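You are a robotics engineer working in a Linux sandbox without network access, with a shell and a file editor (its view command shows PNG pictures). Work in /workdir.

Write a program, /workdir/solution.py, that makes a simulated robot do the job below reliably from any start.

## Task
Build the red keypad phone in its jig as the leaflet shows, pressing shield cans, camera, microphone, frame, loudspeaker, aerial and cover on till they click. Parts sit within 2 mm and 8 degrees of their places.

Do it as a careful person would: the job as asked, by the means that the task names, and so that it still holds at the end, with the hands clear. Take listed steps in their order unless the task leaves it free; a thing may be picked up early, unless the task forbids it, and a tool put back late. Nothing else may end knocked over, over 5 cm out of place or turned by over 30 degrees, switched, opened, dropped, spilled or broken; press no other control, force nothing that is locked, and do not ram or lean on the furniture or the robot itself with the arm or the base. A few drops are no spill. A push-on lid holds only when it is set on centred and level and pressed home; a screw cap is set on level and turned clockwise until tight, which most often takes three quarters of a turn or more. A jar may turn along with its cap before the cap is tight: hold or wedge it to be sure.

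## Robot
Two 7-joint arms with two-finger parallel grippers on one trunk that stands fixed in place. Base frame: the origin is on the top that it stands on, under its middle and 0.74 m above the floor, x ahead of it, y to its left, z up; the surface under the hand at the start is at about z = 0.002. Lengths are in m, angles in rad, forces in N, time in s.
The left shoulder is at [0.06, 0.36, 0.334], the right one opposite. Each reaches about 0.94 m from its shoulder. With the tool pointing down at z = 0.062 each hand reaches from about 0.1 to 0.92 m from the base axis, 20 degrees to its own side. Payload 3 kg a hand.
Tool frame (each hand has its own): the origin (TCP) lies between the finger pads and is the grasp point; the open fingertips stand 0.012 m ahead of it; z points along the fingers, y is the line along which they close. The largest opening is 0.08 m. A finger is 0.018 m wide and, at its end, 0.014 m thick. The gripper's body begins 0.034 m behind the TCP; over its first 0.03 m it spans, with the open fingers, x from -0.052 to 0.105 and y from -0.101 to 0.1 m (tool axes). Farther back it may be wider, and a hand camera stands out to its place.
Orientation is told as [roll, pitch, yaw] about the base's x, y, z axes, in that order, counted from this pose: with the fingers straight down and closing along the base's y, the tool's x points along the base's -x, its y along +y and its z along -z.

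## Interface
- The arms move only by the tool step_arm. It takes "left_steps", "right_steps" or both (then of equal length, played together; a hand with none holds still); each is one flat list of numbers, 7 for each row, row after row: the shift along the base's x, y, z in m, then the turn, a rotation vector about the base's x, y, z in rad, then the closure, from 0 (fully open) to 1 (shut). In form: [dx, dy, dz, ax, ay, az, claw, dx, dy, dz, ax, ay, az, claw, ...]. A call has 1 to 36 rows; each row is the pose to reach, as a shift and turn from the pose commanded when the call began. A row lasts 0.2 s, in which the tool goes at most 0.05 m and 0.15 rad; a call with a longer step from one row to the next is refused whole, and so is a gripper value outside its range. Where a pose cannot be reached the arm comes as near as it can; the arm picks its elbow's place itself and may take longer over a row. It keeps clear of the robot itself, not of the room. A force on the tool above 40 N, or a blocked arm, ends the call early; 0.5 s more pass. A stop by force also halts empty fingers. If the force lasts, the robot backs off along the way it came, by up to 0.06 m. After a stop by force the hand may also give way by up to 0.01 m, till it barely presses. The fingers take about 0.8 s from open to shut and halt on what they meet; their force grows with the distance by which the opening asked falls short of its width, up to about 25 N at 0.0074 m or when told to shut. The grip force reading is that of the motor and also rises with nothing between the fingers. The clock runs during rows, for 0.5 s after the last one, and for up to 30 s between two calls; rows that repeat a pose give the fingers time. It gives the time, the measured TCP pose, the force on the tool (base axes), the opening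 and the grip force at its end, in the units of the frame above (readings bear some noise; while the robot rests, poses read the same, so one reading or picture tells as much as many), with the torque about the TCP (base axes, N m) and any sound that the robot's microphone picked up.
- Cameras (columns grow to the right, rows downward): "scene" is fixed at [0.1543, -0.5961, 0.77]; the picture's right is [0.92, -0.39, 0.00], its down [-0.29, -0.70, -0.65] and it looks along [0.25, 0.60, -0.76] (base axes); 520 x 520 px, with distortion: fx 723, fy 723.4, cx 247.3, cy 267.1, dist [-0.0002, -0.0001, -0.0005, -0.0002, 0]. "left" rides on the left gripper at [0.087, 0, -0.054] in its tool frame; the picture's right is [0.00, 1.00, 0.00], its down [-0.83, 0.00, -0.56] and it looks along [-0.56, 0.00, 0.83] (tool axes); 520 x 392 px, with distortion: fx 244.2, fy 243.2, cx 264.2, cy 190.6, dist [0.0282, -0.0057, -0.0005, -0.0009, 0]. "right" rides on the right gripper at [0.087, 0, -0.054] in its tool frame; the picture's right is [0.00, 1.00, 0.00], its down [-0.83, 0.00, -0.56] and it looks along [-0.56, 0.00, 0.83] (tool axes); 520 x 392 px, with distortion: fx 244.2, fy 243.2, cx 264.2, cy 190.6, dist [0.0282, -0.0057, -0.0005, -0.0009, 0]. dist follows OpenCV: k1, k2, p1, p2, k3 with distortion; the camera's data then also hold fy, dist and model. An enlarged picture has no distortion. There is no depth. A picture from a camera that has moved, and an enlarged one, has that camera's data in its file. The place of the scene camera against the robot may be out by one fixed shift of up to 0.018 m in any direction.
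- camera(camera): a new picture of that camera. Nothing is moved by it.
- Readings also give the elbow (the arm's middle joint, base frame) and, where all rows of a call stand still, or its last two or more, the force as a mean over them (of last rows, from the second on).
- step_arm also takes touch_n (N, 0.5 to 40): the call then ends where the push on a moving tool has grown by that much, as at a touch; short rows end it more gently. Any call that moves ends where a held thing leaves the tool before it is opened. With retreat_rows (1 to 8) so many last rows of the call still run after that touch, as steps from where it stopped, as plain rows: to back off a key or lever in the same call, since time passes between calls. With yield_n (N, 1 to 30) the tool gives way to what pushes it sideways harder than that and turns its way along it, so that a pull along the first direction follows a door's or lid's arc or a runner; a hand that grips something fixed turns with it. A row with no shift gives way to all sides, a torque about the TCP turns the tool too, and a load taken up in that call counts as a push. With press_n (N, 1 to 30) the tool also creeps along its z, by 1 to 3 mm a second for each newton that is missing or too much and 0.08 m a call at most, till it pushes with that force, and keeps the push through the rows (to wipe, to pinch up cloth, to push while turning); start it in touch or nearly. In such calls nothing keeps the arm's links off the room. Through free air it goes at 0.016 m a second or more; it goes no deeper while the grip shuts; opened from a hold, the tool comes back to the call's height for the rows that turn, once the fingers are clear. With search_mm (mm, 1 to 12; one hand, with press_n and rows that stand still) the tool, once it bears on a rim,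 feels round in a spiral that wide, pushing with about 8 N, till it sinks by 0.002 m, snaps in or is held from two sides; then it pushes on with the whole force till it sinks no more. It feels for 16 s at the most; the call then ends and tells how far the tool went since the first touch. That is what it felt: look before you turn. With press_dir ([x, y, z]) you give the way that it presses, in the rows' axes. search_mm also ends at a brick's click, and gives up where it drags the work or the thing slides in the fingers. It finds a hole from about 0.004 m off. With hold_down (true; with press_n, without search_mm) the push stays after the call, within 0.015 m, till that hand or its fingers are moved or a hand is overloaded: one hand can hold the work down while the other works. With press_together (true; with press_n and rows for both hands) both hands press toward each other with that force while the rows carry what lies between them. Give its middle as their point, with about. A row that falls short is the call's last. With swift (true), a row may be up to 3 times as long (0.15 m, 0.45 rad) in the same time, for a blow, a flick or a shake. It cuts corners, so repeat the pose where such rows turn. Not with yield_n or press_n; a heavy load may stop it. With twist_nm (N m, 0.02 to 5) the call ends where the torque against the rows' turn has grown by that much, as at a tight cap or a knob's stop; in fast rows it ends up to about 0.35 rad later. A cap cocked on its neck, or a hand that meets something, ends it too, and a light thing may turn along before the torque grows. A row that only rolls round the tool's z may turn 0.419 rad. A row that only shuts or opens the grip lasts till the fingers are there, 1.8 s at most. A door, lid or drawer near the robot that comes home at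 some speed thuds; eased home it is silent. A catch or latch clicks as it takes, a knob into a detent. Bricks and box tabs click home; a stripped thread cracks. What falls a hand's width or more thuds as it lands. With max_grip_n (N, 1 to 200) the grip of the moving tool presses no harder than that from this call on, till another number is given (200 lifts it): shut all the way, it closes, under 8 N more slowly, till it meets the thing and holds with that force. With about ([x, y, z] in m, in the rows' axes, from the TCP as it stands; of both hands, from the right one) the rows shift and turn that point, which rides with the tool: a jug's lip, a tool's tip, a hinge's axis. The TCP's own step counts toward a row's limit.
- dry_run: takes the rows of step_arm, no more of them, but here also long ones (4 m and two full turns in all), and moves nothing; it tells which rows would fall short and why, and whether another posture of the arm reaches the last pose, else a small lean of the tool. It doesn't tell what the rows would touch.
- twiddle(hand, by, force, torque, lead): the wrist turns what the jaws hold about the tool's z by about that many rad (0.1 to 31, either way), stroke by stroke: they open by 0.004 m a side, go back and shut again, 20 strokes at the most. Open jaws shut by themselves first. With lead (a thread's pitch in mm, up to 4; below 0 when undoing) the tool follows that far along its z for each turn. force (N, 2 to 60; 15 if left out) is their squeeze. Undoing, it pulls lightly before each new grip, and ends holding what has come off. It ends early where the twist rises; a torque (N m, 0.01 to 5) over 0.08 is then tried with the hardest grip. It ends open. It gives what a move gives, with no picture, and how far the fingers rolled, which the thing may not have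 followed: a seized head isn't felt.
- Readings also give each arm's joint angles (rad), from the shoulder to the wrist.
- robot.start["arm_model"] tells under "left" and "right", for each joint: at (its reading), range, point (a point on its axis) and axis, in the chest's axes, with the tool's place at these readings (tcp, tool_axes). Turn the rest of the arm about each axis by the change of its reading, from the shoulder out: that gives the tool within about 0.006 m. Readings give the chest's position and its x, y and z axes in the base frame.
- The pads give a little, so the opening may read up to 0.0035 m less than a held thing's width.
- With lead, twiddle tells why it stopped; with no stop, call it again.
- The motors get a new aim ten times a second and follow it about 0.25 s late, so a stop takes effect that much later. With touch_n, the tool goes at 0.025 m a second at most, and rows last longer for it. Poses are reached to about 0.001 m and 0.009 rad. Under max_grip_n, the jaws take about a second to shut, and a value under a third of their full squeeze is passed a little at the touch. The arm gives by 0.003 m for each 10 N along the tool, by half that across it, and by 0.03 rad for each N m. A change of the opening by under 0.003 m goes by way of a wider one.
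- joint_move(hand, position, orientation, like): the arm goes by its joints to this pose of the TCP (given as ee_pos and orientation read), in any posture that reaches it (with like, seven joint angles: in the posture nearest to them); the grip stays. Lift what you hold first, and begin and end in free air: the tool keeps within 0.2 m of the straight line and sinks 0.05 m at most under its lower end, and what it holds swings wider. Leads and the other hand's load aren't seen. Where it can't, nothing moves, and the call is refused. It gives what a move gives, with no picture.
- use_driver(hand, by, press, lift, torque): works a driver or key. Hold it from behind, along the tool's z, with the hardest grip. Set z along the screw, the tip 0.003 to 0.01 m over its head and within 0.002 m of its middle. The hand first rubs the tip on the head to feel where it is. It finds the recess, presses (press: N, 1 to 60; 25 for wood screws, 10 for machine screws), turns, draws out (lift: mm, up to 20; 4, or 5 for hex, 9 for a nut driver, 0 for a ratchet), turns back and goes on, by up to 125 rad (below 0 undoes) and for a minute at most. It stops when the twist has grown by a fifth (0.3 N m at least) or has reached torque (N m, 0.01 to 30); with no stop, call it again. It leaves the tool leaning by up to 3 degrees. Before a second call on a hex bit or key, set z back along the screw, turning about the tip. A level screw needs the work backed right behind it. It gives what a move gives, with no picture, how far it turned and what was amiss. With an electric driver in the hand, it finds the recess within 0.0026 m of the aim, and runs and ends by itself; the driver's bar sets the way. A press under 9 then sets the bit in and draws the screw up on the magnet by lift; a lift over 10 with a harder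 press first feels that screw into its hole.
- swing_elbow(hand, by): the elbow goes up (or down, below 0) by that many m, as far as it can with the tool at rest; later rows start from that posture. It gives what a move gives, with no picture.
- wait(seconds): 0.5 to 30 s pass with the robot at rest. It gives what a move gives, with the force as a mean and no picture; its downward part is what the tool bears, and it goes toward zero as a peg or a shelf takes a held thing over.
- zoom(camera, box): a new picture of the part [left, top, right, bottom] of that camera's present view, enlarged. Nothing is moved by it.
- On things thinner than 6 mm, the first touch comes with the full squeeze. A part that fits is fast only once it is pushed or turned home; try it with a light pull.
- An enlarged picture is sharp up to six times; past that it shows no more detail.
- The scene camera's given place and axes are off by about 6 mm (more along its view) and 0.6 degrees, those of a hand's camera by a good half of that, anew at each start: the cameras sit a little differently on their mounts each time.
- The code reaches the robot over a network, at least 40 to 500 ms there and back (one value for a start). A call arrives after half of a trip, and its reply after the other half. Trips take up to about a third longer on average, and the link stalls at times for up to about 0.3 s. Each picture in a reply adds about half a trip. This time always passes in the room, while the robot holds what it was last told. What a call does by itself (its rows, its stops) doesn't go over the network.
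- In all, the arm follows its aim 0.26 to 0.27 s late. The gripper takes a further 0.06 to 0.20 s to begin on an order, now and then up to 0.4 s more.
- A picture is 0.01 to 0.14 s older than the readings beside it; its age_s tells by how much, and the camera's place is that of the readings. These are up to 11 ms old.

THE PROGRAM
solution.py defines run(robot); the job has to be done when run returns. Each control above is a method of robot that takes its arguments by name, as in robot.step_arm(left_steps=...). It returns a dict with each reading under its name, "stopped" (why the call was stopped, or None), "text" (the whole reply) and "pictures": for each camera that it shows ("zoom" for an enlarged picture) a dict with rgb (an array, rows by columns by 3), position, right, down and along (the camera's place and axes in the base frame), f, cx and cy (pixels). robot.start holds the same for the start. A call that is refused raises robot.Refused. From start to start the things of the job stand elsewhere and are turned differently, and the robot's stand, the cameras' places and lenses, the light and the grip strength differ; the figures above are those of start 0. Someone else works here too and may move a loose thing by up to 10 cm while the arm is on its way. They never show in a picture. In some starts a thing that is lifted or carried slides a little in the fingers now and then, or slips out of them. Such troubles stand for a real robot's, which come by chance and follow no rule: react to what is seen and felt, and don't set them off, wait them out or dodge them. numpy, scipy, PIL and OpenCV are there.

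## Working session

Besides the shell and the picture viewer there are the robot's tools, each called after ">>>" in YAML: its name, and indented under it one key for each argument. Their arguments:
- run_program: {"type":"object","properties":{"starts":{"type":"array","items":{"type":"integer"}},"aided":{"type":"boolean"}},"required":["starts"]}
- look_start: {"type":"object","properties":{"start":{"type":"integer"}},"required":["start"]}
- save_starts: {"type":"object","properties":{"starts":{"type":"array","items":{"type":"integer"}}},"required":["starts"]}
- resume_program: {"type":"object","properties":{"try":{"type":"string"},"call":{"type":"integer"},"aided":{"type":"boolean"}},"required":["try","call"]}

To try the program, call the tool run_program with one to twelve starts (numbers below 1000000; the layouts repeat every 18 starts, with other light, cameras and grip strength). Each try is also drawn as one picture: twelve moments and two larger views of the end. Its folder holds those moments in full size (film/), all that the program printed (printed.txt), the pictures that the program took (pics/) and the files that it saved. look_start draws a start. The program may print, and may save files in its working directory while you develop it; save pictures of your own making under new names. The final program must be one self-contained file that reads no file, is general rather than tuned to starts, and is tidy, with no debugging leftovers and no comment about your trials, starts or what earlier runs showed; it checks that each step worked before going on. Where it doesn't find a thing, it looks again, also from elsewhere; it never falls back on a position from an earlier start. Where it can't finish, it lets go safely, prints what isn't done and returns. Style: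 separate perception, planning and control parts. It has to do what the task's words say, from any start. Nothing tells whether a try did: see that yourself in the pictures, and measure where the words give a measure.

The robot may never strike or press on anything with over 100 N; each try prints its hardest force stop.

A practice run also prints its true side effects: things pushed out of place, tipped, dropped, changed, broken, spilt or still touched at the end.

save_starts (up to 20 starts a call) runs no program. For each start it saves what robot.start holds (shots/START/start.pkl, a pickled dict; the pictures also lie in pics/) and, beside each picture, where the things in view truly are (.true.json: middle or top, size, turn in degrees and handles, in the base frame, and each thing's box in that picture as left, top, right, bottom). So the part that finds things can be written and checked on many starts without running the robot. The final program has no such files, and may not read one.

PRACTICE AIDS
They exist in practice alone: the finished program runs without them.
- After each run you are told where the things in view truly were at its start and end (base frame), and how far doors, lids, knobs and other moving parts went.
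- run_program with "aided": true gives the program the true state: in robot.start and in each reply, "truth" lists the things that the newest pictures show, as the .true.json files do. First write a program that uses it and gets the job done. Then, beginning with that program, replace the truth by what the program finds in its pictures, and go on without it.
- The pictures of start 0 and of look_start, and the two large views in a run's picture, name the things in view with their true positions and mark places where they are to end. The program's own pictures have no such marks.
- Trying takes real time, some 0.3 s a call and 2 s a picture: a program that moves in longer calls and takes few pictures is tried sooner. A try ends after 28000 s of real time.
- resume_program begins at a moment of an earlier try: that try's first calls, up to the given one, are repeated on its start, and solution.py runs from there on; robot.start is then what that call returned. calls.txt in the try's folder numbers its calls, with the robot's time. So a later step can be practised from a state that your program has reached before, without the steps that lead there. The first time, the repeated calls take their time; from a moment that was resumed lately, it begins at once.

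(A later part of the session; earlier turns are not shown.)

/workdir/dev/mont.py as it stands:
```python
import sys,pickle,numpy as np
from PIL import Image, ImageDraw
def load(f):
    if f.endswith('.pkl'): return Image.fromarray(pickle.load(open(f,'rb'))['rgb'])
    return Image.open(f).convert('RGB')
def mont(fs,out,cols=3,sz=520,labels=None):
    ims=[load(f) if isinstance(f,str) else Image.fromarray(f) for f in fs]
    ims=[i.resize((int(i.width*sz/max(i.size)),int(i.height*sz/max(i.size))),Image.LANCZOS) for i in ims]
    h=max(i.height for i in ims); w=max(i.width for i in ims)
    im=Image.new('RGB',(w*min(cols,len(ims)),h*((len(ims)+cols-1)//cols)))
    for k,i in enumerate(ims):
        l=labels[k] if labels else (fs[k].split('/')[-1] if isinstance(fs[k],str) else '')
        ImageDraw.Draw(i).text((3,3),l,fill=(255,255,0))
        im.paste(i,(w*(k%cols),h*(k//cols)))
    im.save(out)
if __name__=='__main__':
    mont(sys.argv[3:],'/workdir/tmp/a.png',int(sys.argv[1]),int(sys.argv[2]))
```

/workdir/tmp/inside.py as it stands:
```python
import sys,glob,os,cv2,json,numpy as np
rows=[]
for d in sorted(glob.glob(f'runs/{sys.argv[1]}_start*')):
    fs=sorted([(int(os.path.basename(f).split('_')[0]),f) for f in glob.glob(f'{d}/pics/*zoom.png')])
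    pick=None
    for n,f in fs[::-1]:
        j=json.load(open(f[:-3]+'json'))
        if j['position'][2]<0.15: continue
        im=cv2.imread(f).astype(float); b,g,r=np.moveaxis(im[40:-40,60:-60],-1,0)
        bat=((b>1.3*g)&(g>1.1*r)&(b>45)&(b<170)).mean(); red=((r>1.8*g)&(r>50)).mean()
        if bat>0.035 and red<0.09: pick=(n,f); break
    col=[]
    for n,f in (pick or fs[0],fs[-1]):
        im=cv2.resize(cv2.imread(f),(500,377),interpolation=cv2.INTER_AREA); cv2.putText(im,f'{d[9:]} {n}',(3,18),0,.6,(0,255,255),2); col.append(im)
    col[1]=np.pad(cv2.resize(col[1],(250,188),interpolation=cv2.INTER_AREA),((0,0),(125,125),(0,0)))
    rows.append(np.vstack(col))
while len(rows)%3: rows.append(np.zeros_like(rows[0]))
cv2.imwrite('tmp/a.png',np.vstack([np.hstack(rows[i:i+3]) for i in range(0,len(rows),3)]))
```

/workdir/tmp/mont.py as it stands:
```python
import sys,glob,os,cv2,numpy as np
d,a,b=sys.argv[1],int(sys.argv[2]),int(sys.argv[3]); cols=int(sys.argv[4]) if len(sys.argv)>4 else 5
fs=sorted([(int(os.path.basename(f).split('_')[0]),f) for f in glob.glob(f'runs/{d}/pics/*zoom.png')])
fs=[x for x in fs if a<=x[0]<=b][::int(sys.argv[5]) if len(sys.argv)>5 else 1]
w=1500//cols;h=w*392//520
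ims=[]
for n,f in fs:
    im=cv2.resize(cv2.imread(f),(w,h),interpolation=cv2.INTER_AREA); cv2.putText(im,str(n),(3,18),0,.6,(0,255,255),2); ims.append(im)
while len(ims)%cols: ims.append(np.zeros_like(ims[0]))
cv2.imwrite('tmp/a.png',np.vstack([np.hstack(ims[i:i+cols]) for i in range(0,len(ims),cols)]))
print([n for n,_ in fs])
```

View /workdir/tmp/a.png

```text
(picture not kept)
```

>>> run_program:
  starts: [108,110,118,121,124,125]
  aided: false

```text
start 108: the program ran to its end; ended at 1115 s after 1033 calls; force stops 0; side effects: none; picture: runs/079_start108/film.png
truly, at the start (base frame, m): front shell middle [0.536, 0.316, 0.006], turned -115.0 degrees; keypad middle [0.234, 0.167, 0.015], turned -111.0 degrees; display middle [0.267, 0.24, 0.015], turned -118.0 degrees; earpiece middle [0.33, -0.062, 0.015], turned -91.0 degrees; circuit board middle [0.3, 0.315, 0.015], turned -112.0 degrees; vibration motor middle [0.282, -0.153, 0.015], turned -91.0 degrees; earphone jack middle [0.281, -0.197, 0.016], turned -91.0 degrees; torch module middle [0.236, -0.058, 0.016], turned -91.0 degrees; sim card middle [0.233, -0.184, 0.013], turned -91.0 degrees; phone battery middle [0.421, -0.309, 0.006], turned 176.0 degrees; large shield can middle [0.353, -0.278, 0.003], turned -134.0 degrees; small shield can middle [0.328, -0.156, 0.012], turned -91.0 degrees; phone camera middle [0.327, -0.198, 0.016], turned -91.0 degrees; microphone middle [0.284, -0.057, 0.014], turned -91.0 degrees; inner frame middle [0.44, 0.156, 0.005], turned -2.0 degrees; round loudspeaker middle [0.283, -0.103, 0.016], turned -91.0 degrees
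truly, at the end (base frame, m): front shell middle [0.315, 0.02, 0.016], turned -90.0 degrees; inner frame middle [0.315, 0.02, 0.022], turned -90.0 degrees; back cover middle [0.315, 0.02, 0.025], turned -90.0 degrees
stopped (left hand): the held thing left the tool; the commanded pose is now the measured one
stopped (left hand): the held thing left the tool; the commanded pose is now the measured one
The phone is built.

start 110: the program ran to its end; ended at 1306 s after 1075 calls; force stops 0; side effects: none; picture: runs/079_start110/film.png
truly, at the start (base frame, m): front shell middle [0.45, 0.524, 0.004], turned 90.0 degrees; keypad middle [0.308, 0.24, 0.015], turned -87.0 degrees; display middle [0.308, 0.32, 0.015], turned -94.0 degrees; earpiece middle [0.291, 0.003, 0.015], turned -91.0 degrees; circuit board middle [0.308, 0.402, 0.015], turned -88.0 degrees; vibration motor middle [0.243, -0.088, 0.015], turned -91.0 degrees; earphone jack middle [0.243, -0.132, 0.016], turned -91.0 degrees; torch module middle [0.197, 0.006, 0.016], turned -91.0 degrees; sim card middle [0.195, -0.12, 0.013], turned -91.0 degrees; phone battery middle [0.405, -0.091, 0.006], turned 70.0 degrees; large shield can middle [0.375, 0.2, 0.006], turned 179.0 degrees; small shield can middle [0.289, -0.091, 0.012], turned -91.0 degrees; phone camera middle [0.289, -0.133, 0.016], turned -91.0 degrees; inner frame middle [0.443, 0.187, 0.005], turned -15.0 degrees; round loudspeaker middle [0.244, -0.039, 0.016], turned -91.0 degrees; aerial middle [0.196, -0.056, 0.015], turned -91.0 degrees
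truly, at the end (base frame, m): front shell middle [0.315, 0.12, 0.016], turned -90.0 degrees; keypad middle [0.277, 0.12, 0.014], turned -90.0 degrees; display middle [0.333, 0.12, 0.015], turned -90.0 degrees; circuit board middle [0.316, 0.12, 0.019], turned -90.0 degrees; large shield can middle [0.345, 0.129, 0.02], turned -90.0 degrees; inner frame middle [0.315, 0.12, 0.022], turned -90.0 degrees; back cover middle [0.315, 0.12, 0.025], turned -90.0 degrees; microscope head middle [0.315, -0.635, 0.054], turned -6.0 degrees; ribbed parts mat middle [0.308, 0.318, 0.008], turned -90.0 degrees; focus bracket middle [0.36, -0.756, 0.025], turned -84.0 degrees
the torch is not in the fingers
The phone is built.

start 118: the program ran to its end; ended at 1027 s after 984 calls; force stops 0; side effects: none; picture: runs/079_start118/film.png
truly, at the start (base frame, m): front shell middle [0.547, 0.325, 0.006], turned 146.0 degrees; keypad middle [0.248, 0.14, 0.015], turned -80.0 degrees; display middle [0.238, 0.219, 0.015], turned -87.0 degrees; earpiece middle [0.364, -0.123, 0.015], turned -87.0 degrees; circuit board middle [0.228, 0.301, 0.015], turned -81.0 degrees; vibration motor middle [0.323, -0.217, 0.015], turned -87.0 degrees; earphone jack middle [0.325, -0.261, 0.016], turned -87.0 degrees; torch module middle [0.27, -0.125, 0.016], turned -87.0 degrees; sim card middle [0.277, -0.251, 0.013], turned -87.0 degrees; phone battery middle [0.151, -0.042, 0.004], turned -91.0 degrees; large shield can middle [0.134, -0.115, 0.001], turned 41.0 degrees; small shield can middle [0.369, -0.217, 0.012], turned -87.0 degrees; phone camera middle [0.371, -0.258, 0.016], turned -87.0 degrees; inner frame middle [0.396, 0.127, 0.005], turned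 -156.0 degrees; round loudspeaker middle [0.321, -0.167, 0.016], turned -87.0 degrees; aerial middle [0.274, -0.187, 0.015], turned -87.0 degrees
truly, at the end (base frame, m): front shell middle [0.315, 0.02, 0.016], turned -90.0 degrees; earpiece middle [0.37, 0.02, 0.015], turned -91.0 degrees; inner frame middle [0.315, 0.02, 0.022], turned -90.0 degrees; back cover middle [0.315, 0.02, 0.025], turned -90.0 degrees; microscope head middle [0.315, -0.735, 0.054], turned -6.0 degrees; gooseneck light middle [0.275, -0.454, 0.048], turned -90.0 degrees; microscope base middle [0.345, -0.595, 0.019], turned -90.0 degrees; pillar middle [0.395, -0.445, 0.086], turned -90.0 degrees; gooseneck light middle [0.335, -0.454, 0.048], turned -90.0 degrees
The phone is built.

start 121: the program ran to its end; ended at 1053 s after 946 calls; force stops 0; side effects: none; picture: runs/079_start121/film.png
truly, at the start (base frame, m): front shell middle [0.489, 0.365, 0.006], turned 156.0 degrees; keypad middle [0.203, 0.137, 0.015], turned -120.0 degrees; display middle [0.246, 0.205, 0.015], turned -127.0 degrees; earpiece middle [0.35, -0.109, 0.015], turned -91.0 degrees; circuit board middle [0.29, 0.274, 0.015], turned -121.0 degrees; vibration motor middle [0.302, -0.2, 0.015], turned -91.0 degrees; earphone jack middle [0.301, -0.244, 0.016], turned -91.0 degrees; torch module middle [0.256, -0.105, 0.016], turned -91.0 degrees; sim card middle [0.253, -0.231, 0.013], turned -91.0 degrees; phone battery middle [0.118, -0.194, 0.004], turned 137.0 degrees; large shield can middle [0.482, -0.211, 0.003], turned 73.0 degrees; small shield can middle [0.348, -0.203, 0.012], turned -91.0 degrees; phone camera middle [0.347, -0.245, 0.016], turned -91.0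 degrees; microphone middle [0.305, -0.104, 0.014], turned -91.0 degrees; inner frame middle [0.454, 0.171, 0.005], turned -156.0 degrees; round loudspeaker middle [0.303, -0.15, 0.016], turned -91.0 degrees
truly, at the end (base frame, m): front shell middle [0.315, 0.02, 0.016], turned -90.0 degrees; inner frame middle [0.315, 0.02, 0.022], turned -90.0 degrees; back cover middle [0.315, 0.02, 0.025], turned -90.0 degrees; pillar middle [0.395, -0.445, 0.086], turned -90.0 degrees; gooseneck light middle [0.335, -0.454, 0.048], turned -90.0 degrees; gooseneck light middle [0.275, -0.454, 0.048], turned -90.0 degrees; microscope base middle [0.345, -0.595, 0.019], turned -90.0 degrees; peg rack middle [0.335, -0.445, 0.013], turned -90.0 degrees; microscope head middle [0.315, -0.735, 0.054], turned -6.0 degrees; eyecup middle [0.485, -0.505, 0.012], turned -90.0 degrees; clamp knob middle [0.365, -0.35, 0.014], turned -90.0 degrees
The phone is built.

start 124: the program ran to its end; ended at 1165 s after 983 calls; force stops 0; side effects: none; picture: runs/079_start124/film.png
truly, at the start (base frame, m): front shell middle [0.546, 0.376, 0.006], turned 118.0 degrees; keypad middle [0.218, 0.165, 0.015], turned -94.0 degrees; display middle [0.228, 0.244, 0.015], turned -101.0 degrees; earpiece middle [0.355, -0.022, 0.015], turned -89.0 degrees; circuit board middle [0.238, 0.325, 0.015], turned -95.0 degrees; vibration motor middle [0.311, -0.115, 0.015], turned -89.0 degrees; earphone jack middle [0.312, -0.159, 0.016], turned -89.0 degrees; torch module middle [0.261, -0.022, 0.016], turned -89.0 degrees; sim card middle [0.264, -0.148, 0.013], turned -89.0 degrees; phone battery middle [0.504, -0.202, 0.006], turned 2.0 degrees; large shield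 can middle [0.11, -0.054, 0.001], turned 110.0 degrees; small shield can middle [0.357, -0.116, 0.012], turned -89.0 degrees; phone camera middle [0.358, -0.158, 0.016], turned -89.0 degrees; microphone middle [0.309, -0.019, 0.014], turned -89.0 degrees; inner frame middle [0.456, 0.187, 0.005], turned -23.0 degrees; round loudspeaker middle [0.31, -0.065, 0.016], turned -89.0 degrees
truly, at the end (base frame, m): front shell middle [0.315, 0.07, 0.016], turned -90.0 degrees; inner frame middle [0.315, 0.07, 0.022], turned -90.0 degrees; back cover middle [0.315, 0.07, 0.025], turned -90.0 degrees
stopped (left hand): the held thing left the tool; the commanded pose is now the measured one
The phone is built.

start 125: the program ran to its end; ended at 702 s after 410 calls; force stops 0; side effects: none; picture: runs/079_start125/film.png
truly, at the start (base frame, m): front shell middle [0.481, 0.342, 0.006], turned -144.0 degrees; keypad middle [0.271, 0.149, 0.015], turned -79.0 degrees; display middle [0.261, 0.228, 0.015], turned -86.0 degrees; earpiece middle [0.319, -0.127, 0.015], turned -85.0 degrees; circuit board middle [0.249, 0.309, 0.015], turned -80.0 degrees; vibration motor middle [0.281, -0.223, 0.015], turned -85.0 degrees; earphone jack middle [0.285, -0.267, 0.016], turned -85.0 degrees; torch module middle [0.225, -0.133, 0.016], turned -85.0 degrees; sim card middle [0.236, -0.259, 0.013], turned -85.0 degrees; phone battery middle [0.414, -0.266, 0.006], turned 103.0 degrees; large shield can middle [0.397, -0.163, 0.003], turned 35.0 degrees; small shield can middle [0.327, -0.221, 0.012], turned -85.0 degrees; phone camera middle [0.331, -0.263, 0.016], turned -85.0 degrees; microphone middle [0.273, -0.127, 0.014], turned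 -85.0 degrees; inner frame middle [0.426, 0.106, 0.005], turned 8.0 degrees; round loudspeaker middle [0.277, -0.173, 0.016], turned -85.0 degrees
truly, at the end (base frame, m): front shell middle [0.315, 0.02, 0.016], turned -90.0 degrees; keypad middle [0.277, 0.02, 0.014], turned -90.0 degrees; display middle [0.333, 0.02, 0.015], turned -90.0 degrees; earpiece middle [0.37, 0.02, 0.015], turned -90.0 degrees; circuit board middle [0.259, 0.263, 0.012], turned -82.0 degrees; vibration motor middle [0.281, -0.223, 0.015], turned -85.0 degrees; earphone jack middle [0.285, -0.267, 0.016], turned -85.0 degrees; torch module middle [0.225, -0.133, 0.016], turned -85.0 degrees; sim card middle [0.236, -0.259, 0.013], turned -85.0 degrees; phone battery middle [0.414, -0.266, 0.006], turned 103.0 degrees; large shield can middle [0.397, -0.163, 0.003], turned 35.0 degrees; small shield can middle [0.327, -0.221, 0.012], turned -85.0 degrees; phone camera middle [0.331, -0.263, 0.016], turned -85.0 degrees; microphone middle [0.273, -0.127, 0.014], turned -85.0 degrees; inner frame middle [0.426, 0.106, 0.005], turned 8.0 degrees; round loudspeaker middle [0.277, -0.173, 0.016], turned -85.0 degrees
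stopped (left hand): the held thing left the tool; the commanded pose is now the measured one
the circuit board is not in the fingers
stopped (right hand): the held thing left the tool; the commanded pose is now the measured one
there is no way to grip the circuit board
there is no way to grip the circuit board
there is no way to grip the circuit board
there is no way to grip the circuit board
there is no way to grip the circuit board
there is no way to grip the circuit board
there is no way to grip the circuit board
there is no way to grip the circuit board
there is no way to grip the circuit board
there is no way to grip the circuit board
there is no way to grip the circuit board
there is no way to grip the circuit board
there is no way to grip the circuit board
there is no way to grip the circuit board
there is no way to grip the circuit board
there is no way to grip the circuit board
there is no way to grip the circuit board
there is no way to grip the circuit board
Not fitted: circuit board, small shield can, large shield can, microphone, camera, inner frame, aerial, vibration motor, loudspeaker, SIM card, torch, earphone jack, battery, back cover
```

```bash
cd /workdir; cmp solution.py tmp/final_077.py && echo same; python tmp/inside.py 079; cp tmp/a.png tmp/b.png; python tmp/mont.py 079_start125 285 400 8 1
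```

```text
same
[286, 287, 290, 294, 301, 302, 312, 316, 322, 323, 327, 335, 336, 339, 343, 346, 350, 353, 356, 360, 363, 367, 370, 373, 377, 380, 383, 387, 390, 393, 397, 400]
```

View /workdir/tmp/a.png

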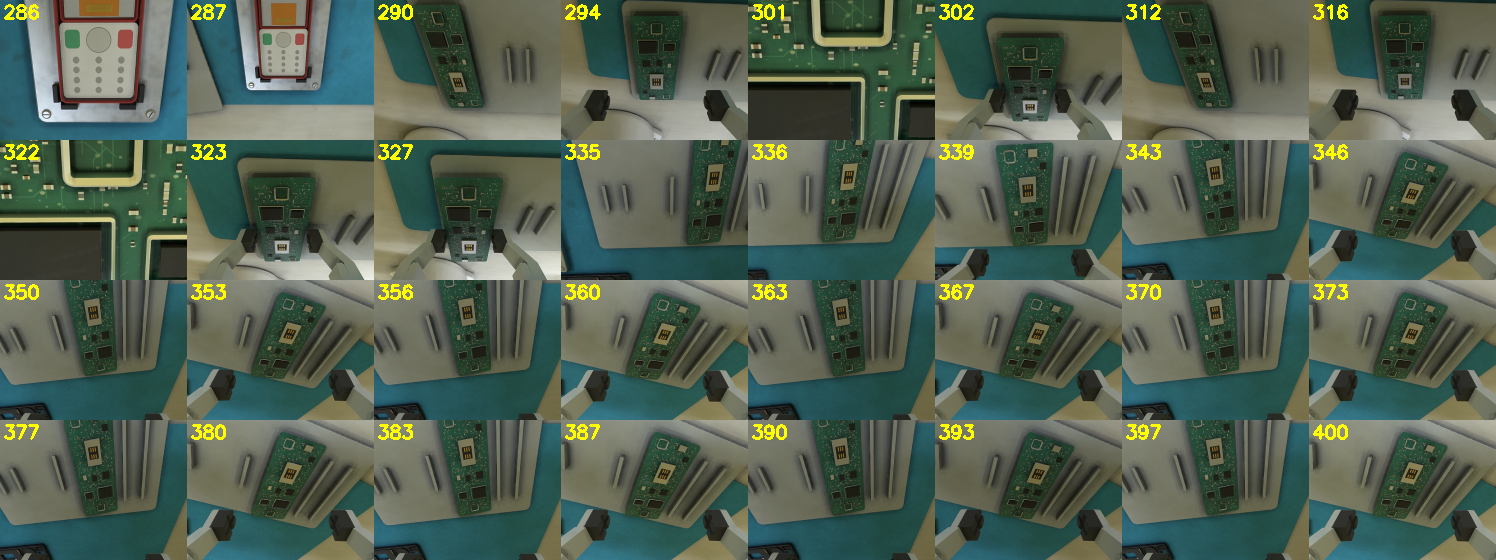

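View /workdir/tmp/b.png

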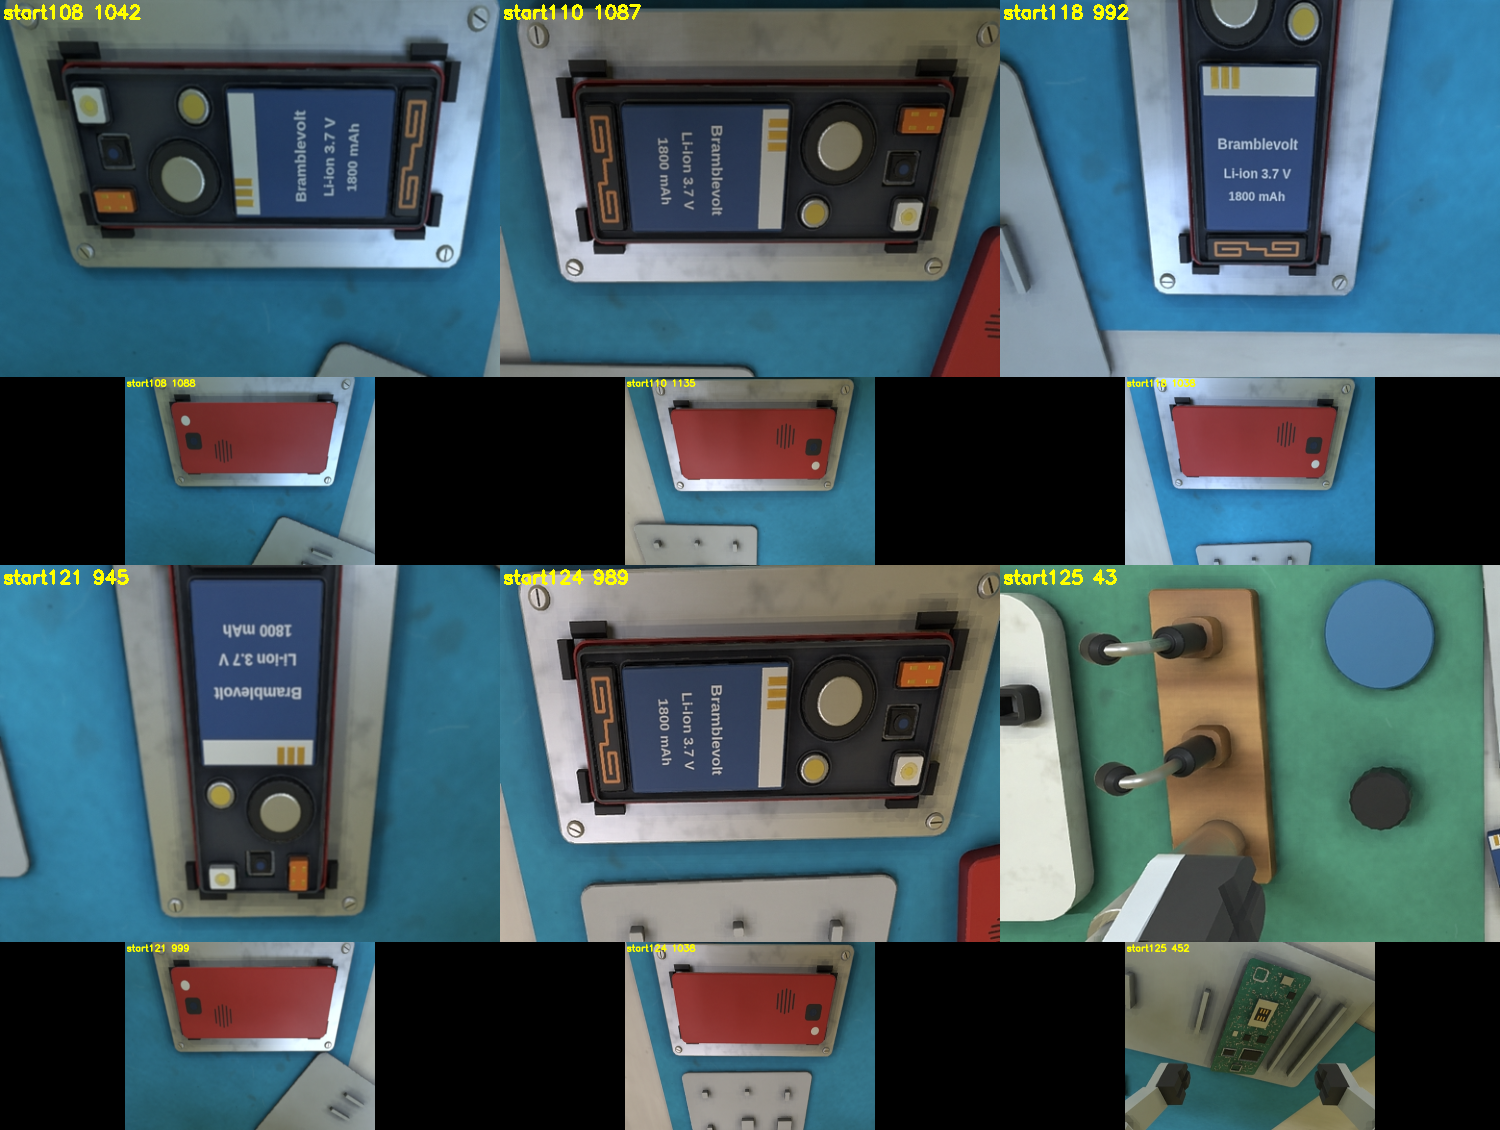

